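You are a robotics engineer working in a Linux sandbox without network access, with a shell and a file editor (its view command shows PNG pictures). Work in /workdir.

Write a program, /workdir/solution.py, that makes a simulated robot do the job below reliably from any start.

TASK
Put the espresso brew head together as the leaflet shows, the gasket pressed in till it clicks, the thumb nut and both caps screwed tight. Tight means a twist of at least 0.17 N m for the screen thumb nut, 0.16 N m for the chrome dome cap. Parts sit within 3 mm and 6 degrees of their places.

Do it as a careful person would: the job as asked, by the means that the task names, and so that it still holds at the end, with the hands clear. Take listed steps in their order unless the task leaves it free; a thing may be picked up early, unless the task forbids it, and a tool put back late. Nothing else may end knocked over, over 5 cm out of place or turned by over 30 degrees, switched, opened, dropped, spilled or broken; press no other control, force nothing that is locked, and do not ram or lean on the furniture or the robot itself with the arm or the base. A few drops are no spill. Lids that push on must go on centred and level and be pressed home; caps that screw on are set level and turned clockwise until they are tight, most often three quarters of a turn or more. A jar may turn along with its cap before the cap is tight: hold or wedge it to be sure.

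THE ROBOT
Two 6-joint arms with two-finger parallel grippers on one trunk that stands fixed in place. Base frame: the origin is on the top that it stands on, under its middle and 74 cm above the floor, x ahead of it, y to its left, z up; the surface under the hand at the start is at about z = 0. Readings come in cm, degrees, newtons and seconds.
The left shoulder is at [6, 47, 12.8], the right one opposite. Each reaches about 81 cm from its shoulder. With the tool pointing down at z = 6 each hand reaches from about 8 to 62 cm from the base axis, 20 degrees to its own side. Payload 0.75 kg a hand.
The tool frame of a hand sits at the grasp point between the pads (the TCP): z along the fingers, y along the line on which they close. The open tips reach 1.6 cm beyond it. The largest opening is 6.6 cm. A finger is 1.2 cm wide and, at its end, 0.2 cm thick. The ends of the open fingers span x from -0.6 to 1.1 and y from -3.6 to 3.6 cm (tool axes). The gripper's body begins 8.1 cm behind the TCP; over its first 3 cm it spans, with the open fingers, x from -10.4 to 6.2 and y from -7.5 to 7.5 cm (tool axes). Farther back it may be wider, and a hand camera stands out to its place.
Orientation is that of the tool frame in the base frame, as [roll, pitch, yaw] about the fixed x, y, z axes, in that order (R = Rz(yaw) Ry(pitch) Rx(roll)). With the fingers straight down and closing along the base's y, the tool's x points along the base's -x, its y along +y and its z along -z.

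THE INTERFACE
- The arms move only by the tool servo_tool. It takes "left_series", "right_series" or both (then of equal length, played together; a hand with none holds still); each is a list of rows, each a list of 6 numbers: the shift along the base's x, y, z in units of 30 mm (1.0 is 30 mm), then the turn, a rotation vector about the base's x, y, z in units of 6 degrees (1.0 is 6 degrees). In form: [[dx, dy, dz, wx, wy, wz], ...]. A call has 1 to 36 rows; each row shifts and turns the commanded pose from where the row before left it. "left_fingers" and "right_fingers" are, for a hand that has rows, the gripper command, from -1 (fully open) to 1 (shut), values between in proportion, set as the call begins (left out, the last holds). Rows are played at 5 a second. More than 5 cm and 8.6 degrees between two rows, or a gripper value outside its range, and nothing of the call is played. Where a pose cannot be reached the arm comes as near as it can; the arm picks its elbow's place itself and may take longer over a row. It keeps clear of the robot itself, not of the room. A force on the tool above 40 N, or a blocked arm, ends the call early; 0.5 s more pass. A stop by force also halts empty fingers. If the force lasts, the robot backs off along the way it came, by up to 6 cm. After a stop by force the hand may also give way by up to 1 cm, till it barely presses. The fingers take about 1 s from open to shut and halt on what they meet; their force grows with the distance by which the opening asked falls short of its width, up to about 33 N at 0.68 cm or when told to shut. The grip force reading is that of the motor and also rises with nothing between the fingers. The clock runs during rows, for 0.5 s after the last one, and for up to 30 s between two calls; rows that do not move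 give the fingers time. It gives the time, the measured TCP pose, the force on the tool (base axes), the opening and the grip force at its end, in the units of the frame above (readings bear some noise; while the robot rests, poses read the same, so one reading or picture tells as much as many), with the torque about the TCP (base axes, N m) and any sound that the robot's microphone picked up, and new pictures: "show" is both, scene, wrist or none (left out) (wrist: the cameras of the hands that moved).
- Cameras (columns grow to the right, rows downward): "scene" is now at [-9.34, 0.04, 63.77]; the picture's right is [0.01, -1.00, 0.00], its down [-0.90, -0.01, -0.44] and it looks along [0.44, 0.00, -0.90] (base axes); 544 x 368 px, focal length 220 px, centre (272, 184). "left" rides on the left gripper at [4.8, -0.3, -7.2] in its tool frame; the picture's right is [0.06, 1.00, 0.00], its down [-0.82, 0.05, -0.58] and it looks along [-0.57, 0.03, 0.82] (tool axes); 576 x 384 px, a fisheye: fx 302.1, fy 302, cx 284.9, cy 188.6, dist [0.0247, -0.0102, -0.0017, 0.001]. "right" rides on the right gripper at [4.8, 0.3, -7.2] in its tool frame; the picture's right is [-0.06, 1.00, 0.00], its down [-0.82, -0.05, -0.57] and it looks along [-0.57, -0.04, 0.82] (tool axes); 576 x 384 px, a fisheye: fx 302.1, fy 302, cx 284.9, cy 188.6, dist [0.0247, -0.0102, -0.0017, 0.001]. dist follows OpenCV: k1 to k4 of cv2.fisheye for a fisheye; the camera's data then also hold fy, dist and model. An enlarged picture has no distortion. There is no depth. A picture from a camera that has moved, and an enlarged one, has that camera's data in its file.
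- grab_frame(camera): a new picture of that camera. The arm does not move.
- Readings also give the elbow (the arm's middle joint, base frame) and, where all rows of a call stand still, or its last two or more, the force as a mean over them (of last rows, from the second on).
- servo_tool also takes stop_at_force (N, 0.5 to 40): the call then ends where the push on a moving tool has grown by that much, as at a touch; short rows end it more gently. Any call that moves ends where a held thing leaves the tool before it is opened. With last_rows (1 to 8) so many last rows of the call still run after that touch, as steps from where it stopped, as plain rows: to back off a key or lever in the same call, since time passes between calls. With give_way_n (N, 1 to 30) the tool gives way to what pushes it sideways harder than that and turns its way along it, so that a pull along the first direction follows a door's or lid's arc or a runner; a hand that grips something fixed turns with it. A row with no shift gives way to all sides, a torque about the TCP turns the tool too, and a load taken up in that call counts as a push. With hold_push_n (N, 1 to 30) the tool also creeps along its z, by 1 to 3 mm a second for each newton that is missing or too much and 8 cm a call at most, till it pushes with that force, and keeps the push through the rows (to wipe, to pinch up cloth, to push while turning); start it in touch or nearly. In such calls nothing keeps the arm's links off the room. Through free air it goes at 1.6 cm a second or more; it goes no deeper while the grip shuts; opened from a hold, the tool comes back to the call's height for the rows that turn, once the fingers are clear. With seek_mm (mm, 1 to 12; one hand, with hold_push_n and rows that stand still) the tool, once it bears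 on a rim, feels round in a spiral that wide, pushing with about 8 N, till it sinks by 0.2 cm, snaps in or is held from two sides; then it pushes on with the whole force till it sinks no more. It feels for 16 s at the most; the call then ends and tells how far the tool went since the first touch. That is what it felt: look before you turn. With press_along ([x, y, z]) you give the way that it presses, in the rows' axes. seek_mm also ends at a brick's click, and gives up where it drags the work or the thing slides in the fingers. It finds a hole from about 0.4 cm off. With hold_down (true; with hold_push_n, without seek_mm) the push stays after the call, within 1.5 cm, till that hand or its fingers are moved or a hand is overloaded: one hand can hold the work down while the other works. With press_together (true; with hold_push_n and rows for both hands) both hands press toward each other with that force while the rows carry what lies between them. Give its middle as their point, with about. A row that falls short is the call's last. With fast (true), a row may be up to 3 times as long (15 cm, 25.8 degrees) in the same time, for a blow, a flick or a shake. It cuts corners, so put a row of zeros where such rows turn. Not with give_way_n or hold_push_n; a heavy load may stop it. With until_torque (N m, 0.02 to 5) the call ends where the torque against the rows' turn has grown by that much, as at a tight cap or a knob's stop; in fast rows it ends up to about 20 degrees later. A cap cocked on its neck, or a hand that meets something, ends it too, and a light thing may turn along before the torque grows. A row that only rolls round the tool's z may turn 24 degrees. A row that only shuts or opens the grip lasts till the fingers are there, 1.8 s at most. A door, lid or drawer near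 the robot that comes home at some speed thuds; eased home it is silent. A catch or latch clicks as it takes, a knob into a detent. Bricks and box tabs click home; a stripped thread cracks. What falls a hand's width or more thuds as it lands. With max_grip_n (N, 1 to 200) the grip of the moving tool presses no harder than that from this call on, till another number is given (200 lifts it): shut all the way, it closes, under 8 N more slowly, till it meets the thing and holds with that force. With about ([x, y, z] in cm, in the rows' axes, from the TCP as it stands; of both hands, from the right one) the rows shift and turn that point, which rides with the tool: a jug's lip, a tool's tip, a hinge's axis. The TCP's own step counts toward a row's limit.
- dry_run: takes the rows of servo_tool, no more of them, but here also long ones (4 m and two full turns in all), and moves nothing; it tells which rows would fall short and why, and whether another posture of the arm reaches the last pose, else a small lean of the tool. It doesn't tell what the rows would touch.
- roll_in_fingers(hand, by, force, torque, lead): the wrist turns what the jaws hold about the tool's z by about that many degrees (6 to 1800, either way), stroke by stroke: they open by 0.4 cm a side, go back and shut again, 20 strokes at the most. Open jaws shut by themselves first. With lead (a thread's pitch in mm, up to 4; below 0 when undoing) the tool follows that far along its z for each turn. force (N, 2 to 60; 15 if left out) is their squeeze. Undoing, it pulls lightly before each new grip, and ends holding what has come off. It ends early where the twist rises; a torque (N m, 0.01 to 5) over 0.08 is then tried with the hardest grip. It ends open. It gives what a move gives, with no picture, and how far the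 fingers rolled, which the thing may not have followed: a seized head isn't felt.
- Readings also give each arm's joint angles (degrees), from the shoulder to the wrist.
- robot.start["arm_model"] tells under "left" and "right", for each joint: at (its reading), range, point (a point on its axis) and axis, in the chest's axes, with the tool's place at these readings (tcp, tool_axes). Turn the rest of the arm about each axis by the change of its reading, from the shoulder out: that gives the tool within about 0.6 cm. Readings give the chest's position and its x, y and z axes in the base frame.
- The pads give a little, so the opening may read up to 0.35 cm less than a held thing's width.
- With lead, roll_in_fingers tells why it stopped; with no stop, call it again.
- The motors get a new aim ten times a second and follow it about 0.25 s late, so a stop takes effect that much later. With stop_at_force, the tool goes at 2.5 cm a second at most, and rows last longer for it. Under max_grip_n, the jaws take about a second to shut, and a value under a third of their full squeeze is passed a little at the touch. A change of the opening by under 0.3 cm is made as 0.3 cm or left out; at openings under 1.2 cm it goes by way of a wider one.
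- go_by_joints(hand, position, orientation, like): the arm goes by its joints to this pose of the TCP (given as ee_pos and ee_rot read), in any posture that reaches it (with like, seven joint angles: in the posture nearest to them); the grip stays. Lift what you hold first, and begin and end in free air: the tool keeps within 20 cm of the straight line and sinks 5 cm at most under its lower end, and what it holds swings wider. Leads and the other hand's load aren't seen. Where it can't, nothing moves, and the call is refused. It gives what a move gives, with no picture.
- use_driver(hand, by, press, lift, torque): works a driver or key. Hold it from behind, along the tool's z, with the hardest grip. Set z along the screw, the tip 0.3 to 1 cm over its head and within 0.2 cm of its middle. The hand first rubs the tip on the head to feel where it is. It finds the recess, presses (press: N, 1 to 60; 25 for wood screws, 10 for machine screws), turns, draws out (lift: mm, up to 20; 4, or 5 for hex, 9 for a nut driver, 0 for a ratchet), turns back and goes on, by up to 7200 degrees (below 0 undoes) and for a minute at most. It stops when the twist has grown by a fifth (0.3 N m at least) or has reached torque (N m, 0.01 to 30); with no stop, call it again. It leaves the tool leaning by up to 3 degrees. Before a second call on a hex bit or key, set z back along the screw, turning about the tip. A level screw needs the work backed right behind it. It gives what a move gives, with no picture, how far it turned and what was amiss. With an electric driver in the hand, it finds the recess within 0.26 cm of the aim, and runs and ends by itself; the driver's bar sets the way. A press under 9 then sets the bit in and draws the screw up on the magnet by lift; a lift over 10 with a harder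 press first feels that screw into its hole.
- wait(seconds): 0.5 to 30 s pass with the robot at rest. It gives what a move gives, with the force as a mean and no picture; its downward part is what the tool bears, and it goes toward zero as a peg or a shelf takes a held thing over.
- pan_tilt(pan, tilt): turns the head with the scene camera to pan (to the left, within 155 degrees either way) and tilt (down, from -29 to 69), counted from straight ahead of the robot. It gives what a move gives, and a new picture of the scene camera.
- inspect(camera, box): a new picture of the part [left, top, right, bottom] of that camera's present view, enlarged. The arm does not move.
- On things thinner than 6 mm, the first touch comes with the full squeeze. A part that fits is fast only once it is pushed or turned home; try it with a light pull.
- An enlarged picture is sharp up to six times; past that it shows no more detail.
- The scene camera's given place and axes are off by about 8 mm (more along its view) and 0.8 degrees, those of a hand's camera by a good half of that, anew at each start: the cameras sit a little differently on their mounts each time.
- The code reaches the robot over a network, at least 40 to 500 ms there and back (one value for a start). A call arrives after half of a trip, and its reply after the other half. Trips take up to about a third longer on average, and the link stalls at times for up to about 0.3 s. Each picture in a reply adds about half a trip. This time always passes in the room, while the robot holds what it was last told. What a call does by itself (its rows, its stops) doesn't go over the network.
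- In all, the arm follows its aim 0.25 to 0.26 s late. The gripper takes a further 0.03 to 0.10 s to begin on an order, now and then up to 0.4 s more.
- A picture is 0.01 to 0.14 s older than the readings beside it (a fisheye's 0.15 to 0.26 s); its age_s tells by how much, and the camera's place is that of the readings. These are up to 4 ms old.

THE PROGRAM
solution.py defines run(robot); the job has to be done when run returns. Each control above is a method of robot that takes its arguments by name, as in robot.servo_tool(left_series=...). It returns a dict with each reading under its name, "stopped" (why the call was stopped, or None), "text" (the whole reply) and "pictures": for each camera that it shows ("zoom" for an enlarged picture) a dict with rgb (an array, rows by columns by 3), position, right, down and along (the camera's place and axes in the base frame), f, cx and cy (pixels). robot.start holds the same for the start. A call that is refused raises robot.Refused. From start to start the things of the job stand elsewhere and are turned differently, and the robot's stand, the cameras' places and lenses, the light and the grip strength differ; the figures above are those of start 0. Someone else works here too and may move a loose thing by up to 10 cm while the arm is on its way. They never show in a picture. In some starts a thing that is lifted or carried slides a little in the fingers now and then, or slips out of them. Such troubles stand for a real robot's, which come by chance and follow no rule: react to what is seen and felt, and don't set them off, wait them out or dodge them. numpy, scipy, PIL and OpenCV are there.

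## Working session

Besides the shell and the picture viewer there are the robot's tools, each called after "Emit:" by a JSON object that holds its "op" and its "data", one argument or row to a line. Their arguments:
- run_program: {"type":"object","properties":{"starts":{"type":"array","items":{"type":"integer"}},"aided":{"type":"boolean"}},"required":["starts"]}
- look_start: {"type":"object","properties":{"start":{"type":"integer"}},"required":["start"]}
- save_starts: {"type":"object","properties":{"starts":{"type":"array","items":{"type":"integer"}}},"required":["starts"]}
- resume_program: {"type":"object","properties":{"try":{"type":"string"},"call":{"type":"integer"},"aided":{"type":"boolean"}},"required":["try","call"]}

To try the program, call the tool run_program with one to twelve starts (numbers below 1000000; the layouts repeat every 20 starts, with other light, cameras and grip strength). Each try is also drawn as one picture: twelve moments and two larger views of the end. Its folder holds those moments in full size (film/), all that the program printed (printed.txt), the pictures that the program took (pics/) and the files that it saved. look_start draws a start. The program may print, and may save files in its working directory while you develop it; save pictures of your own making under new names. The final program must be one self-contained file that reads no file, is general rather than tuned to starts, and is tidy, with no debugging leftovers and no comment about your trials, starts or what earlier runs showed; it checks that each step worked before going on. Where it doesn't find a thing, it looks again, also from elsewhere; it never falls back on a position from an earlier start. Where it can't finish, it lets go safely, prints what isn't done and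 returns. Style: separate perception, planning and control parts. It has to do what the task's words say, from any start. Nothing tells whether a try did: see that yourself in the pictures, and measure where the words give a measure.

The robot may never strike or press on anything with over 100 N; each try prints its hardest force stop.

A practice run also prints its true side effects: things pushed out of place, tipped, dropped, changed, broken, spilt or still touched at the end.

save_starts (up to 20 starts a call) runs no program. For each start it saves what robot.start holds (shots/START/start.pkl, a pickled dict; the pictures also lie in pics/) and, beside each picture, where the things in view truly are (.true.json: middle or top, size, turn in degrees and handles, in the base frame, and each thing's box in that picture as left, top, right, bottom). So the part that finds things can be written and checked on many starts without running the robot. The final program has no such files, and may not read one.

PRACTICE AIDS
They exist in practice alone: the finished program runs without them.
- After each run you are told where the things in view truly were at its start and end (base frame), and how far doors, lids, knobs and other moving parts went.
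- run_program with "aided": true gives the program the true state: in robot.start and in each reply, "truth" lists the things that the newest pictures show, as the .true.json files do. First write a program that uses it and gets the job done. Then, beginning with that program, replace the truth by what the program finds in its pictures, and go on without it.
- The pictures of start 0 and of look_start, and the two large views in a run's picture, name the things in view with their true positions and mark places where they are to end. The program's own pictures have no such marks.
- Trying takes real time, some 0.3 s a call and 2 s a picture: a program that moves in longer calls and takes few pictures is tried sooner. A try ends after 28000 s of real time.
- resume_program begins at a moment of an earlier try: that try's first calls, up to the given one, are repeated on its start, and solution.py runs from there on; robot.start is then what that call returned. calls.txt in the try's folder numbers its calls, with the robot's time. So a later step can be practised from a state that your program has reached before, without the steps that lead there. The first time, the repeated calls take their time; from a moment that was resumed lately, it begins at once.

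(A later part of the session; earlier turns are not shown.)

Emit:
{"op": "run_program", "data": {
  "starts": [14,17,11],
  "aided": true
}}

```text
start 14: the program ran to its end; ended at 1206 s after 612 calls; force stops 0; side effects: none; picture: runs/029_start14/film.png
truly, at the start (base frame, cm): brew head body middle [28.5, -1.5, 4.1], turned -19.0 degrees; brass diffuser middle [20.3, 17.5, 0.8], turned -2.0 degrees; shower screen middle [26.5, 25.4, 0.6], turned -129.0 degrees; brass valve pin middle [27.9, -40.2, 2.0], turned -171.0 degrees; valve spring middle [15.8, -21.3, 1.2], turned 52.0 degrees; blue jet filter middle [32.3, -17.8, 2.0], turned 111.0 degrees; group gasket middle [35.7, 17.1, 0.8], turned -110.0 degrees; screen thumb nut middle [31.0, 35.6, 0.7], turned 44.0 degrees; chrome dome cap middle [37.9, -32.0, 1.7], turned 7.0 degrees; chrome dome cap middle [9.3, -15.9, 1.7], turned 62.0 degrees; leaflet middle [58.8, -13.0, 13.3], turned -84.0 degrees
truly, at the end (base frame, cm): brew head body middle [28.5, -1.5, 4.1], turned -19.0 degrees; brass diffuser middle [23.3, 0.2, 6.0], turned 1.0 degrees; shower screen middle [23.3, 0.2, 6.4], turned 131.0 degrees; brass valve pin middle [30.6, -2.3, 7.0], turned -126.0 degrees; valve spring middle [30.5, -2.3, 7.8], turned 49.0 degrees; blue jet filter middle [36.0, -4.2, 7.0], turned 117.0 degrees; group gasket middle [23.3, 0.3, 6.0], turned -138.0 degrees; screen thumb nut middle [23.3, 0.3, 7.7], turned -16.0 degrees; chrome dome cap middle [30.6, -2.2, 8.3], turned 46.0 degrees; chrome dome cap middle [36.1, -4.1, 8.3], turned 129.0 degrees
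  471 onbody 0.68 [-0.05  0.09 -0.07] at 6.81 tilt 1.0 T[30.6, -2.3] z[6.8, 10.1] tilt0
  477 stroke 272/273 False twist 0.06 F [-1.8, -0.8, 4.6] gap 3.04
  482 onbody 0.68 [-0.    0.   -0.07] at 6.70 tilt 0.7 T[30.6, -2.3] z[6.7, 10.0] tilt0
  488 stroke 97/273 True twist -0.18 F [-1.6, -1.7, -0.1] gap 3.08
  492 onbody 0.65 [ 0.03  0.05 -0.07] at 6.66 tilt 0.8 T[30.6, -2.3] z[6.6, 9.9] tilt0
  507 tighten True target 0.33 [0.16, 0.09, 0.17, 0.23, 0.23, 0.27, 0.35, 0.32] gap 3.04
  510 body [0.86 0.7 ] [121, 1249] [29.17 -1.68 -0.1 ] yaw -19.3 tilt 0.7 T[28.5, -1.5] z[0.0, 8.1] tilt0 yaw-19.0
  511 onbody 0.77 [ 0.03  0.03 -0.08] at 6.60 tilt 0.5 T[30.6, -2.3] z[6.6, 9.9] tilt0
== CK 8 call 511 t 987.3 cpu 54
STEP 8 cap on the end port
 511 take right dome cap [  9.92 -15.95   0.  ] twist -90 lean 0 cost 1.2
  516 part 0.71 [  9.99 -15.99  -0.13] T[9.3, -15.9] z[0.0, 3.3] tilt0
  519 part 0.72 [ 10.   -16.01  -0.1 ] T[9.3, -15.9] z[0.0, 3.3] tilt0
  523 load 0.80 gap 3.12 top [ 0.08 -0.02 -0.33] axis [ 0.  -0.5] foot [  9.98 -16.03  -0.07] T[9.3, -15.9] z[0.0, 3.3] tilt0
  525 load 0.76 gap 3.12 top [ 0.08 -0.02 -0.32] axis [-0.1 -0.2] foot [36.72 -4.51 11.92] T[36.1, -4.4] z[12.0, 15.3] tilt1
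  526 body [0.95 0.84] [75, 557] [29.15 -1.62 -0.02] yaw -19.3 tilt 0.1 T[28.5, -1.5] z[0.0, 8.1] tilt0 yaw-19.0
  539 lowered left 0.32 miss [-0.02  0.03] push 2.9
  541 stroke 152/154 False twist -0.01 F [-3.1, -6.1, 6.8] gap 3.08
  546 onbody 0.74 [-0.01  0.19 -0.12] at 7.04 tilt 0.9 T[36.0, -4.2] z[7.0, 10.3] tilt0
  552 stroke 272/273 False twist 0.04 F [-4.9, -7.6, 1.8] gap 3.08
  557 onbody 0.64 [ 0.11  0.02 -0.08] at 6.92 tilt 1.4 T[36.1, -4.2] z[6.9, 10.2] tilt0
  562 stroke 271/273 False twist 0.04 F [-3.0, -5.0, 9.9] gap 3.08
  567 onbody 0.72 [ 0.02  0.06 -0.1 ] at 6.81 tilt 1.2 T[36.1, -4.1] z[6.8, 10.1] tilt0
  573 stroke 272/273 False twist 0.02 F [-0.7, -2.8, 5.2] gap 3.08
  578 onbody 0.79 [-0.07  0.16 -0.14] at 6.70 tilt 0.7 T[36.1, -4.1] z[6.7, 10.0] tilt0
  585 stroke 101/273 True twist -0.21 F [-1.0, 0.9, 0.5] gap 3.04
  589 onbody 0.84 [-0.02  0.05 -0.12] at 6.65 tilt 0.8 T[36.1, -4.1] z[6.6, 9.9] tilt0
  606 tighten True target 0.31 [0.2, 0.14, 0.13, 0.19, 0.22, 0.25, 0.29, 0.34] gap 3.04
  609 body [0.87 0.68] [132, 1218] [29.2  -1.7  -0.12] yaw -19.3 tilt 0.5 T[28.5, -1.5] z[0.0, 8.1] tilt0 yaw-19.0
  610 onbody 0.82 [ 0.   -0.03 -0.05] at 6.60 tilt 0.8 T[36.1, -4.1] z[6.6, 9.9] tilt0
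The brew head is put together.
calls 612 pics 114 cpu 60

start 17: the program ran to its end; ended at 1167 s after 637 calls; force stops 0; side effects: none; picture: runs/029_start17/film.png
truly, at the start (base frame, cm): brew head body middle [25.6, 3.2, 4.1], turned -29.0 degrees; brass diffuser middle [7.0, 17.6, 0.8], turned -66.0 degrees; shower screen middle [29.0, 20.6, 0.6], turned 105.0 degrees; brass valve pin middle [26.4, -15.6, 2.0], turned 80.0 degrees; valve spring middle [31.8, -22.8, 1.2], turned -41.0 degrees; blue jet filter middle [19.1, -44.9, 2.0], turned -31.0 degrees; group gasket middle [46.4, 32.9, 0.8], turned -62.0 degrees; screen thumb nut middle [9.5, 27.4, 0.7], turned 6.0 degrees; chrome dome cap middle [43.1, -27.4, 1.7], turned -158.0 degrees; chrome dome cap middle [36.2, -18.0, 1.7], turned -14.0 degrees; leaflet middle [56.9, 2.2, 13.3], turned -102.0 degrees
truly, at the end (base frame, cm): brew head body middle [25.6, 3.1, 4.1], turned -29.0 degrees; brass diffuser middle [20.7, 5.7, 6.0], turned -38.0 degrees; shower screen middle [20.7, 5.7, 6.4], turned -160.0 degrees; brass valve pin middle [27.5, 2.1, 7.0], turned 90.0 degrees; valve spring middle [27.5, 2.1, 7.8], turned -45.0 degrees; blue jet filter middle [19.1, -44.9, 2.0], turned -31.0 degrees; group gasket middle [20.7, 5.8, 6.0], turned -113.0 degrees; screen thumb nut middle [20.7, 5.8, 7.7], turned -6.0 degrees; chrome dome cap middle [43.1, -27.4, 1.7], turned -158.0 degrees; chrome dome cap middle [36.2, -18.0, 1.7], turned -14.0 degrees
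d out of reach, approached as far as the arm can: row 1 (row 1: the arm would meet the robot's body; short by 0.8 cm and 0.0 degrees)"]
   !! call 622 play<nudge<settle<approach ["right hand out of reach, approached as far as the arm can: row 1 (row 1: the arm would meet the robot's body; short by 0.8 cm and 0.0 degrees)"]
   !! call 623 play<nudge<settle<approach ["right hand out of reach, approached as far as the arm can: row 1 (row 1: the arm would meet the robot's body; short by 0.7 cm and 0.0 degrees)"]
   !! call 624 play<nudge<settle<approach ["right hand out of reach, approached as far as the arm can: row 1 (row 1: the arm would meet the robot's body; short by 0.7 cm and 0.0 degrees)"]
   !! call 625 play<nudge<settle<approach ["right hand out of reach, approached as far as the arm can: row 1 (row 1: the arm would meet the robot's body; short by 0.7 cm and 0.0 degrees)"]
   !! call 626 play<nudge<settle<approach ["right hand out of reach, approached as far as the arm can: row 1 (row 1: the arm would meet the robot's body; short by 0.7 cm and 0.0 degrees)"]
  627 part 0.75 [ 19.35 -45.04  -0.04] T[19.1, -44.9] z[0.0, 4.0] tilt0
   !! call 628 play<nudge<settle<take ["right hand out of reach, approached as far as the arm can: row 1 (row 1: the arm would meet the robot's body; short by 0.9 cm and 0.0 degrees)"]
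   !! call 629 play<nudge<settle<take ["right hand out of reach, approached as far as the arm can: row 1 (row 1: the arm would meet the robot's body; short by 0.9 cm and 0.0 degrees)"]
   !! call 630 play<nudge<settle<take ["right hand out of reach, approached as far as the arm can: row 1 (row 1: the arm would meet the robot's body; short by 0.9 cm and 0.0 degrees)"]
   !! call 631 play<nudge<settle<take ["right hand out of reach, approached as far as the arm can: row 1 (row 1: the arm would meet the robot's body; short by 1.0 cm and 0.0 degrees)"]
   !! call 632 play<nudge<settle<take ["right hand out of reach, approached as far as the arm can: row 1 (row 1: the arm would meet the robot's body; short by 0.9 cm and 0.0 degrees)"]
   !! call 633 play<nudge<settle<take ["right hand out of reach, approached as far as the arm can: row 1 (row 1: the arm would meet the robot's body; short by 0.9 cm and 0.0 degrees)"]
filter into the end port: the fingers did not find the jet filter
Stopped at 'filter into the end port': too many attempts failed.
Not done: filter into the end port; cap on the middle port; cap on the end port
calls 637 pics 120 cpu 87

start 11: the program ran to its end; ended at 537 s after 391 calls; force stops 0; side effects: none; picture: runs/029_start11/film.png
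truly, at the start (base frame, cm): brew head body middle [27.8, -0.7, 4.1], turned -2.0 degrees; brass diffuser middle [5.8, 21.6, 0.8], turned 27.0 degrees; shower screen middle [33.6, 32.6, 0.6], turned 30.0 degrees; brass valve pin middle [3.8, -14.7, 2.0], turned 13.0 degrees; valve spring middle [33.5, -44.2, 1.2], turned 122.0 degrees; blue jet filter middle [37.4, -13.9, 2.0], turned 141.0 degrees; group gasket middle [27.3, 12.7, 0.8], turned -135.0 degrees; screen thumb nut middle [11.5, 4.5, 0.7], turned 24.0 degrees; chrome dome cap middle [13.4, -21.5, 1.7], turned 108.0 degrees; chrome dome cap middle [32.9, -29.3, 1.7], turned -153.0 degrees; leaflet middle [57.5, -5.9, 13.3], turned -93.0 degrees
truly, at the end (base frame, cm): 
meet the robot's body; short by 3.0 cm and 0.0 degrees)"]
   !! call 379 play<nudge<step_down<lower ["right hand out of reach, approached as far as the arm can: row 1 (row 1: the arm would meet the robot's body; short by 2.8 cm and 0.0 degrees)"]
   !! call 380 play<nudge<step_down<lower ["right hand out of reach, approached as far as the arm can: row 1 (row 1: the arm would meet the robot's body; short by 2.8 cm and 0.0 degrees)"]
   !! call 381 play<nudge<step_down<lower ["right hand out of reach, approached as far as the arm can: row 1 (row 1: the arm would meet the robot's body; short by 3.0 cm and 0.0 degrees)"]
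   !! call 382 play<nudge<step_down<lower ["right hand out of reach, approached as far as the arm can: row 1 (row 1: the arm would meet the robot's body; short by 2.9 cm and 0.0 degrees)"]
   !! call 383 play<nudge<step_down<lower ["right hand out of reach, approached as far as the arm can: row 1 (row 1: the arm would meet the robot's body; short by 2.8 cm and 0.0 degrees)"]
   !! call 384 play<nudge<step_down<lower ["right hand out of reach, approached as far as the arm can: row 1 (row 1: the arm would meet the robot's body; short by 2.9 cm and 0.0 degrees)"]
   !! call 385 play<nudge<step_down<lower ["right hand out of reach, approached as far as the arm can: row 1 (row 1: the arm would meet the robot's body; short by 2.8 cm and 0.0 degrees)"]
   !! call 386 play<nudge<step_down<lower ["right hand out of reach, approached as far as the arm can: row 1 (row 1: the arm would meet the robot's body; short by 2.9 cm and 0.0 degrees)"]
   !! call 387 play<nudge<step_down<lower ["right hand out of reach, approached as far as the arm can: row 1 (row 1: the arm would meet the robot's body; short by 2.8 cm and 0.0 degrees)"]
   !! call 388 play<nudge<step_down<lower ["right hand out of reach, approached as far as the arm can: row 1 (row 1: the arm would meet the robot's body; short by 2.9 cm and 0.0 degrees)"]
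  388 lowered left 14.42 miss [ 2.14 -9.31] push 0.0
   !! call 389 play<set_gap<let_go<put_down ['heard: thud']
   !! call 390 play<nudge<rise<let_go ["right hand out of reach, approached as far as the arm can: row 1 (row 1: the arm would meet the robot's body; short by 1.2 cm and 0.0 degrees)"]
 390 PUT DOWN right [-13.15  -3.65  16.14]
   !! call 391 play<follow<travel<park ["right hand out of reach, approached as far as the arm can: row 1 (row 1: the arm would meet the robot's body; short by 0.9 cm and 0.0 degrees)"]
calls 391 pics 80 cpu 54
```

View /workdir/runs/029_start14/film.png

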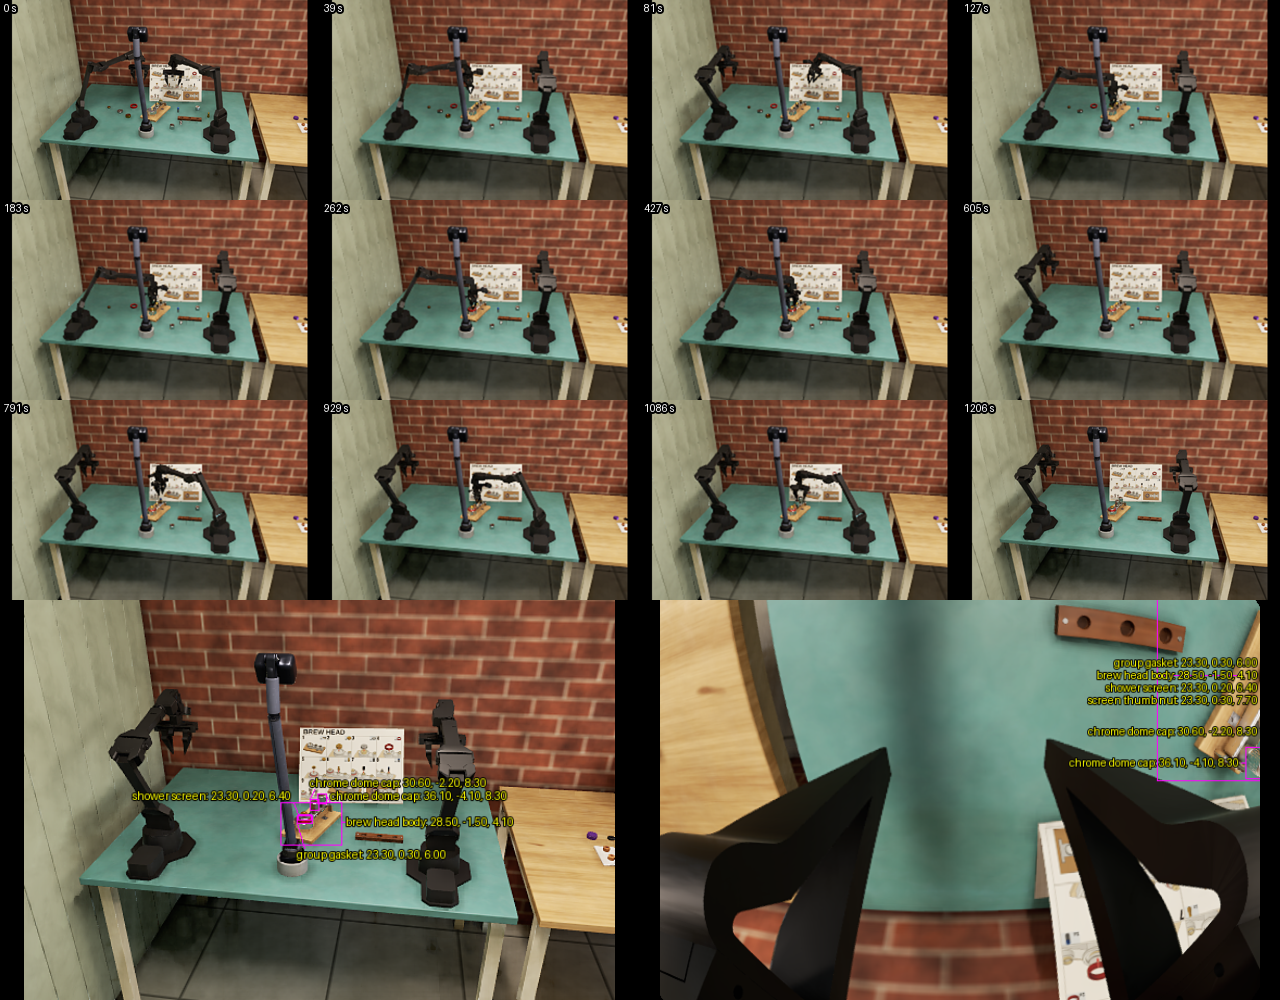

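```bash
cd /workdir && cut -c1-170 runs/029_start14/printed.txt | head -120; cut -c1-230 runs/029_start11/printed.txt | grep -v "lower \[" | tail -n 40
```

```text
== CK 0 call 37 t 89.0 cpu 10
STEP 0 diffuser on the stud
 37 take left brass diffuser [20.85 17.28  0.  ] twist 15 lean 0 cost 0.2
  42 part 0.91 [20.78 17.58 -0.01] T[20.3, 17.5] z[0.0, 1.6] tilt0
  45 part 0.87 [20.79 17.63  0.01] T[20.3, 17.5] z[0.0, 1.6] tilt0
  48 load 0.82 gap 3.91 top [0.27 0.01 0.66] axis [-0.2  0.4] foot [20.79 17.65  0.06] T[20.3, 17.5] z[0.0, 1.6] tilt0
  50 load 0.90 gap 3.91 top [0.27 0.01 0.64] axis [0.2 0.2] foot [23.96  0.32 10.94] T[23.3, 0.3] z[11.0, 12.6] tilt1
  51 body [0.99 0.82] [97, 204] [29.19 -1.51  0.03] yaw -19.0 tilt 0.2 T[28.5, -1.5] z[0.0, 8.1] tilt0 yaw-19.0
  67 lowered left -0.01 miss [ 0.   -0.01] push 0.9
  70 body [1.   0.83] [110, 416] [29.18 -1.49  0.01] yaw -19.0 tilt 0.1 T[28.5, -1.5] z[0.0, 8.1] tilt0 yaw-19.0
  71 onbody 0.81 [ 0.03 -0.02 -0.13] at 5.20 tilt 0.6 T[23.3, 0.2] z[5.2, 6.8] tilt0
== CK 1 call 71 t 148.3 cpu 14
STEP 1 screen on the stud
 71 take left shower screen [27.   25.31  0.  ] twist -30 lean 0 cost 0.3
  75 part 0.81 [26.84 25.55  0.01] T[26.5, 25.4] z[0.0, 1.2] tilt0
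  78 part 0.79 [26.86 25.57  0.08] T[26.5, 25.4] z[0.0, 1.2] tilt0
  82 load 0.79 gap 4.33 top [0.15 0.01 0.72] axis [-0.3  0.1] foot [26.82 25.57  0.11] T[26.4, 25.4] z[0.0, 1.2] tilt0
  84 load 0.82 gap 4.33 top [0.16 0.02 0.7 ] axis [-0.2  0.6] foot [24.12  0.33 11.07] T[23.5, 0.3] z[11.0, 12.3] tilt1
  85 body [0.97 0.83] [97, 235] [29.17 -1.52  0.08] yaw -19.1 tilt 0.2 T[28.5, -1.5] z[0.0, 8.1] tilt0 yaw-19.0
  100 lowered left 0.93 miss [ 0.03 -0.02] push 8.9
  103 body [1.   0.74] [117, 622] [29.15 -1.51  0.02] yaw -19.1 tilt 0.2 T[28.5, -1.5] z[0.0, 8.1] tilt0 yaw-19.0
  104 onbody 0.62 [ 0.01  0.   -0.03] at 5.80 tilt 1.2 T[23.3, 0.2] z[5.8, 7.0] tilt0
== CK 2 call 104 t 199.0 cpu 18
STEP 2 gasket round the screen
 104 take left group gasket [36.33 17.12  0.  ] twist 0 lean 0 cost 0.0
  108 part 0.89 [36.23 17.19  0.03] T[35.7, 17.1] z[0.0, 1.5] tilt0
  111 part 0.90 [36.18 17.22  0.07] T[35.7, 17.1] z[0.0, 1.5] tilt0
  114 load 0.92 gap 0.49 top [ 0.31 -2.49  0.84] axis [0.2 0.5] foot [36.03 17.25  0.06] T[35.6, 17.1] z[0.0, 1.5] tilt0
  116 load 0.88 gap 0.49 top [ 0.3  -2.49  0.84] axis [0.4 0.5] foot [24.04  0.26 11.11] T[23.4, 0.3] z[11.1, 12.7] tilt1
  117 body [0.98 0.76] [90, 186] [29.15 -1.48  0.  ] yaw -19.1 tilt 0.4 T[28.5, -1.5] z[0.0, 8.1] tilt0 yaw-19.0
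  123 lowered left -0.05 miss [0.03 0.02] push 1.5
  126 body [1.   0.76] [102, 434] [29.16 -1.52 -0.  ] yaw -19.1 tilt 0.1 T[28.5, -1.5] z[0.0, 8.1] tilt0 yaw-19.0
  127 onbody 0.85 [-0.05  0.02  0.02] at 5.20 tilt 0.5 T[23.3, 0.3] z[5.3, 6.8] tilt0
  130 body [0.99 0.79] [114, 521] [29.14 -1.51 -0.03] yaw -19.0 tilt 0.1 T[28.5, -1.5] z[0.0, 8.1] tilt0 yaw-19.0
  143 lowered left 0.53 miss [0.07 0.15] push 6.2
   !! call 149 play<nudge<step_down<press ['heard: snap']
  150 pressed [([-3.12, 3.13, 22.26], 'snap')]
== CK 3 call 150 t 272.4 cpu 23
STEP 3 thumb nut on the stud
 150 take left thumb nut [31.48 35.45  0.  ] twist 0 lean 0 cost 0.1
  154 part 0.78 [31.34 35.73  0.05] T[31.0, 35.6] z[0.0, 1.4] tilt0
  157 part 0.75 [31.31 35.74  0.11] T[31.0, 35.6] z[0.0, 1.4] tilt0
  162 load 0.77 gap 2.24 top [0.06 0.   0.59] axis [ 0.4 -0.4] foot [31.32 35.75  0.11] T[31.0, 35.6] z[0.0, 1.4] tilt0
  164 load 0.78 gap 2.24 top [0.04 0.   0.62] axis [ 1.4 -0.2] foot [23.98  0.29 10.88] T[23.3, 0.3] z[11.0, 12.4] tilt1
  165 body [0.98 0.78] [97, 493] [29.16 -1.51 -0.01] yaw -19.0 tilt 0.1 T[28.5, -1.5] z[0.0, 8.1] tilt0 yaw-19.0
  179 lowered left 0.30 miss [ 0.02 -0.01] push 6.9
  181 stroke 153/154 False twist 0.00 F [1.0, -1.2, 11.6] gap 2.2
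  186 onbody 0.76 [ 0.06 -0.02 -0.04] at 7.56 tilt 0.5 T[23.3, 0.3] z[7.6, 9.0] tilt0
  195 stroke 272/273 False twist 0.05 F [0.5, -2.2, 4.2] gap 2.2
  200 onbody 0.76 [ 0.22  0.04 -0.07] at 7.48 tilt 0.6 T[23.3, 0.3] z[7.5, 8.9] tilt0
  205 stroke 272/273 False twist 0.03 F [-0.3, -0.4, 6.3] gap 2.32
  210 onbody 0.76 [ 0.03  0.04 -0.08] at 7.41 tilt 0.1 T[23.3, 0.3] z[7.4, 8.8] tilt0
  217 stroke 272/273 False twist 0.04 F [-1.6, 2.5, 5.7] gap 2.2
  222 onbody 0.75 [ 0.03  0.03 -0.06] at 7.33 tilt 1.0 T[23.3, 0.3] z[7.3, 8.7] tilt0
  227 stroke 272/273 False twist 0.04 F [0.8, -3.6, 8.4] gap 2.32
  232 onbody 0.77 [-0.05  0.02 -0.08] at 7.25 tilt 0.3 T[23.3, 0.3] z[7.3, 8.7] tilt0
  240 stroke 272/273 False twist 0.02 F [-1.4, 2.7, 8.6] gap 2.2
  245 onbody 0.82 [ 0.12  0.03 -0.05] at 7.18 tilt 0.8 T[23.3, 0.3] z[7.2, 8.6] tilt0
  250 stroke 272/273 False twist 0.01 F [0.5, -1.3, 7.5] gap 2.32
  255 onbody 0.76 [-0.03  0.01 -0.08] at 7.10 tilt 0.9 T[23.3, 0.3] z[7.1, 8.5] tilt0
  262 stroke 271/273 False twist 0.02 F [0.6, 1.0, 12.2] gap 2.2
  267 onbody 0.81 [-0.05  0.04 -0.11] at 7.03 tilt 0.5 T[23.3, 0.3] z[7.0, 8.4] tilt0
  276 stroke 135/273 True twist -0.16 F [0.2, 0.0, 1.1] gap 2.28
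  280 onbody 0.75 [ 0.04  0.07 -0.09] at 7.00 tilt 0.9 T[23.3, 0.3] z[7.0, 8.4] tilt0
  296 tighten True target 0.30 [0.17, 0.14, 0.2, 0.25, 0.25, 0.31, 0.37] gap 2.2
  299 body [0.99 0.79] [85, 839] [29.25 -1.54  0.06] yaw -19.1 tilt 0.7 T[28.5, -1.5] z[0.0, 8.1] tilt0 yaw-19.0
  300 onbody 0.83 [ 0.    0.01 -0.12] at 7.00 tilt 0.5 T[23.3, 0.3] z[7.0, 8.4] tilt0
== CK 4 call 300 t 596.3 cpu 31
STEP 4 pin into the middle port
 300 take right valve pin [ 28.21 -40.34   0.  ] twist 0 lean 0 cost 0.0
  305 part 0.81 [ 28.36 -40.33   0.01] T[27.9, -40.2] z[0.0, 4.0] tilt0
  308 part 0.86 [ 28.36 -40.33   0.03] T[27.9, -40.2] z[0.0, 4.0] tilt0
  312 load 0.75 gap 1.1 top [ 0.28 -0.01  0.28] axis [0.7 0.1] foot [ 28.37 -40.33   0.03] T[27.9, -40.2] z[0.0, 4.0] tilt0
  314 load 0.82 gap 1.1 top [ 0.28 -0.01  0.28] axis [ 0.9 -0.1] foot [31.33 -2.53 10.47] T[30.7, -2.5] z[10.5, 14.6] tilt1
  315 body [0.93 0.79] [138, 1331] [29.18 -1.58 -0.01] yaw -19.2 tilt 0.0 T[28.5, -1.5] z[0.0, 8.1] tilt0 yaw-19.0
  327 lowered left -0.20 miss [0.03 0.01] push 1.2
  330 body [0.83 0.74] [102, 1292] [29.17 -1.63 -0.06] yaw -19.3 tilt 0.1 T[28.5, -1.5] z[0.0, 8.1] tilt0 yaw-19.0
  331 onbody 0.89 [-0.01  0.03 -0.12] at 5.00 tilt 0.6 T[30.5, -2.2] z[5.0, 9.0] tilt0
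== CK 5 call 331 t 647.0 cpu 34
STEP 5 spring over the pin
  331 SEARCH valve spring [31.23 -2.11 11.6 ]
 349 take right valve spring [ 17.74 -21.15   0.  ] twist 0 lean 0 cost 0.0
  353 part 0.60 [ 16.43 -21.45  -0.01] T[15.8, -21.3] z[0.0, 2.4] tilt0
  356 part 0.61 [ 16.43 -21.51  -0.  ] T[15.8, -21.3] z[0.0, 2.4] tilt0
  364 load 0.66 gap 1.67 top [0.32 0.   0.59] axis [1.  0.1] foot [ 16.41 -21.56  -0.  ] T[15.9, -21.3] z[0.0, 2.4] tilt0
  366 load 0.60 gap 1.67 top [ 0.32 -0.01  0.24] axis [ 1.5 -0.1] foot [31.25 -2.56 11.85] T[30.7, -2.4] z[11.6, 14.0] tilt1
  367 body [0.99 0.81] [136, 1407] [29.16 -1.62 -0.06] yaw -19.2 tilt 0.1 T[28.5, -1.5] z[0.0, 8.1] tilt0 yaw-19.0
  380 lowered left 0.12 miss [0.01 0.02] push 5.6
  383 body [0.85 0.75] [116, 1416] [29.17 -1.61 -0.07] yaw -19.2 tilt 0.0 T[28.5, -1.5] z[0.0, 8.1] tilt0 yaw-19.0
  384 onbody 0.68 [-0.07 -0.28  0.15] at 6.60 tilt 0.6 T[30.5, -2.3] z[6.6, 9.0] tilt0
== CK 6 call 384 t 742.2 cpu 41
STEP 6 filter into the end port
 384 take right jet filter [ 32.81 -17.76   0.  ] twist 0 lean 0 cost 0.0
  388 part 0.81 [ 32.84 -17.91   0.  ] T[32.3, -17.8] z[0.0, 4.0] tilt0
  391 part 0.85 [ 32.85 -17.95  -0.02] T[32.3, -17.8] z[0.0, 4.0] tilt0
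  395 load 0.93 gap 1.29 top [ 0.25 -0.01  0.43] axis [ 1.2 -0.5] foot [ 32.89 -17.88  -0.04] T[32.3, -17.8] z[0.0, 4.0] tilt0
  397 load 0.78 gap 1.29 top [ 0.26 -0.01  0.4 ] axis [ 0.7 -0.2] foot [36.58 -4.61 10.79] T[35.9, -4.6] z[10.9, 14.9] tilt1
  398 body [1.   0.76] [87, 788] [29.17 -1.62 -0.01] yaw -19.3 tilt 0.2 T[28.5, -1.5] z[0.0, 8.1] tilt0 yaw-19.0
  413 lowered left -0.13 miss [0.05 0.03] push 0.6
  416 body [0.76 0.73] [95, 686] [29.14 -1.63 -0.02] yaw -19.3 tilt 0.2 T[28.5, -1.5] z[0.0, 8.1] tilt0 yaw-19.0
  417 onbody 0.89 [-0.02 -0.02 -0.11] at 5.00 tilt 0.6 T[36.0, -4.2] z[5.0, 9.0] tilt0
== CK 7 call 417 t 791.0 cpu 45
STEP 7 cap on the middle port
 417 take right dome cap [ 38.55 -32.01   0.  ] twist 0 lean 0 cost 0.0
  421 part 0.76 [ 38.41 -32.18   0.07] T[37.9, -32.0] z[0.0, 3.3] tilt0
  424 part 0.75 [ 38.37 -32.23   0.11] T[37.9, -32.0] z[0.0, 3.3] tilt0
  428 load 0.81 gap 3.04 top [-0.01 -0.02 -0.33] axis [ 0.3 -0.3] foot [ 38.32 -32.16   0.1 ] T[37.9, -32.0] z[0.0, 3.3] tilt0
  430 load 0.83 gap 3.04 top [-0.   -0.02 -0.34] axis [-0.1 -0.5] foot [31.19 -2.65 11.14] T[30.6, -2.5] z[11.2, 14.6] tilt1
  431 body [0.84 0.75] [122, 1299] [29.17 -1.64 -0.08] yaw -19.2 tilt 0.1 T[28.5, -1.5] z[0.0, 8.1] tilt0 yaw-19.0
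  443 lowered left 0.34 miss [0.03 0.07] push 9.1
  445 stroke 153/154 False twist 0.06 F [0.4, 2.3, 7.2] gap 3.04
  450 onbody 0.69 [-0.07  0.11 -0.05] at 7.04 tilt 0.9 T[30.6, -2.3] z[7.0, 10.3] tilt0
  454 stroke 272/273 False twist 0.06 F [-1.4, -1.3, 2.2] gap 3.08
  459 onbody 0.68 [-0.07  0.13 -0.07] at 6.92 tilt 0.9 T[30.6, -2.3] z[6.9, 10.2] tilt0
  466 stroke 272/273 False twist 0.03 F [-2.7, -3.4, 6.5] gap 3.04
  471 onbody 0.68 [-0.05  0.09 -0.07] at 6.81 tilt 1.0 T[30.6, -2.3] z[6.8, 10.1] tilt0
  477 stroke 272/273 False twist 0.06 F [-1.8, -0.8, 4.6] gap 3.04
  482 onbody 0.68 [-0.    0.   -0.07] at 6.70 tilt 0.7 T[30.6, -2.3] z[6.7, 10.0] tilt0
  488 stroke 97/273 True twist -0.18 F [-1.6, -1.7, -0.1] gap 3.08
  492 onbody 0.65 [ 0.03  0.05 -0.07] at 6.66 tilt 0.8 T[30.6, -2.3] z[6.6, 9.9] tilt0
   !! call 321 play<nudge<rise<let_go ["right hand out of reach, approached as far as the arm can: row 1 (row 1: the arm would meet the robot's body; short by 1.3 cm and 0.0 degrees)"]
thumb nut on the stud: the fingers did not find the thumb nut
  321 SEARCH thumb nut [-11.45  -7.23  15.01]
   !! call 322 play<follow<travel<search ["right hand out of reach, approached as far as the arm can: row 1 (row 1: the arm would meet the robot's body; short by 2.0 cm and 0.0 degrees)"]
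 324 take right thumb nut [-14.57  -0.47   0.  ] twist 30 lean 0 cost 0.3
   !! call 325 play<follow<travel<take ["right hand out of reach, approached as far as the arm can: row 1 (row 1: the arm would meet the robot's body; short by 2.0 cm and 0.0 degrees)"]
  328 part 0.43 [-14.47  -0.57  -0.09] 
   !! call 329 play<nudge<approach<take ["right hand out of reach, approached as far as the arm can: row 1 (row 1: the arm would meet the robot's body; short by 1.3 cm and 0.0 degrees)"]
   !! call 330 play<nudge<settle<approach ["right hand out of reach, approached as far as the arm can: row 1 (row 1: the arm would meet the robot's body; short by 0.9 cm and 0.0 degrees)"]
   !! call 331 play<nudge<settle<approach ["right hand out of reach, approached as far as the arm can: row 1 (row 1: the arm would meet the robot's body; short by 0.9 cm and 0.0 degrees)"]
   !! call 332 play<nudge<settle<approach ["right hand out of reach, approached as far as the arm can: row 1 (row 1: the arm would meet the robot's body; short by 1.0 cm and 0.0 degrees)"]
   !! call 333 play<nudge<settle<approach ["right hand out of reach, approached as far as the arm can: row 1 (row 1: the arm would meet the robot's body; short by 0.9 cm and 0.0 degrees)"]
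   !! call 334 play<nudge<settle<approach ["right hand out of reach, approached as far as the arm can: row 1 (row 1: the arm would meet the robot's body; short by 1.0 cm and 0.0 degrees)"]
   !! call 335 play<nudge<settle<approach ["right hand out of reach, approached as far as the arm can: row 1 (row 1: the arm would meet the robot's body; short by 0.9 cm and 0.0 degrees)"]
  336 part 0.53 [-14.54  -0.49  -0.19] 
   !! call 337 play<nudge<settle<take ["right hand out of reach, approached as far as the arm can: row 1 (row 1: the arm would meet the robot's body; short by 1.0 cm and 0.0 degrees)"]
  342 load 0.51 gap 2.29 top [ 0.01 -0.    0.91] axis [-0.4  0.1] foot [-14.57  -0.5   -0.32] T[-15.1, -0.5] z[0.0, 1.4] tilt180
   !! call 343 play<follow<travel<hover ["right hand out of reach, approached as far as the arm can: row 7 (row 7: the arm would meet the robot's body; short by 1.2 cm and 0.0 degrees)"]
  344 load 0.50 gap 2.29 top [-0.   -0.01  0.94] axis [0.4 0. ] foot [-13.17  -3.55  13.61] T[-13.6, -3.7] z[13.9, 15.4] tilt179
   !! call 346 play<follow<travel<view_body ["right hand out of reach, approached as far as the arm can: row 1 (row 1: the arm would meet the robot's body; short by 1.1 cm and 0.0 degrees)"]
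   !! call 348 play<follow<travel<view_body ["right hand out of reach, approached as far as the arm can: row 1 (row 1: the arm would meet the robot's body; short by 1.0 cm and 0.0 degrees)"]
   !! call 350 play<follow<travel<view_body ["right hand out of reach, approached as far as the arm can: row 1 (row 1: the arm would meet the robot's body; short by 1.1 cm and 0.0 degrees)"]
   !! call 352 play<follow<travel<view_body ["right hand out of reach, approached as far as the arm can: row 1 (row 1: the arm would meet the robot's body; short by 1.1 cm and 0.0 degrees)"]
Stopped at 'thumb nut on the stud': the brew head could not be found again.
Not done: thumb nut on the stud; pin into the middle port; spring over the pin; filter into the end port; cap on the middle port; cap on the end port
   !! call 354 play<follow<travel<put_down ["right hand out of reach, approached as far as the arm can: row 1 (row 1: the arm would meet the robot's body; short by 1.1 cm and 0.0 degrees)"]
  355 load 0.52 gap 2.29 top [-0.04 -0.01  1.01] axis [1.8 0.3] foot [-13.21  -3.59  13.63] T[-13.6, -3.7] z[14.1, 15.5] tilt179
   !! call 356 play<nudge<approach<put_down ["right hand out of reach, approached as far as the arm can: row 1 (row 1: the arm would meet the robot's body; short by 1.5 cm and 3.0 degrees)"]
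   !! call 357 play<nudge<settle<approach ["right hand out of reach, approached as far as the arm can: row 1 (row 1: the arm would meet the robot's body; short by 0.9 cm and 1.0 degrees)"]
   !! call 358 play<nudge<settle<approach ["right hand out of reach, approached as far as the arm can: row 1 (row 1: the arm would meet the robot's body; short by 0.9 cm and 1.0 degrees)"]
   !! call 359 play<nudge<settle<approach ["right hand out of reach, approached as far as the arm can: row 1 (row 1: the arm would meet the robot's body; short by 1.0 cm and 1.0 degrees)"]
   !! call 360 play<nudge<settle<approach ["right hand out of reach, approached as far as the arm can: row 1 (row 1: the arm would meet the robot's body; short by 0.8 cm and 1.0 degrees)"]
   !! call 361 play<nudge<settle<approach ["right hand out of reach, approached as far as the arm can: row 1 (row 1: the arm would meet the robot's body; short by 1.0 cm and 1.0 degrees)"]
   !! call 362 play<nudge<settle<approach ["right hand out of reach, approached as far as the arm can: row 1 (row 1: the arm would meet the robot's body; short by 1.0 cm and 1.0 degrees)"]
  388 lowered left 14.42 miss [ 2.14 -9.31] push 0.0
   !! call 389 play<set_gap<let_go<put_down ['heard: thud']
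   !! call 390 play<nudge<rise<let_go ["right hand out of reach, approached as far as the arm can: row 1 (row 1: the arm would meet the robot's body; short by 1.2 cm and 0.0 degrees)"]
 390 PUT DOWN right [-13.15  -3.65  16.14]
   !! call 391 play<follow<travel<park ["right hand out of reach, approached as far as the arm can: row 1 (row 1: the arm would meet the robot's body; short by 0.9 cm and 0.0 degrees)"]
calls 391 pics 80 cpu 54
```

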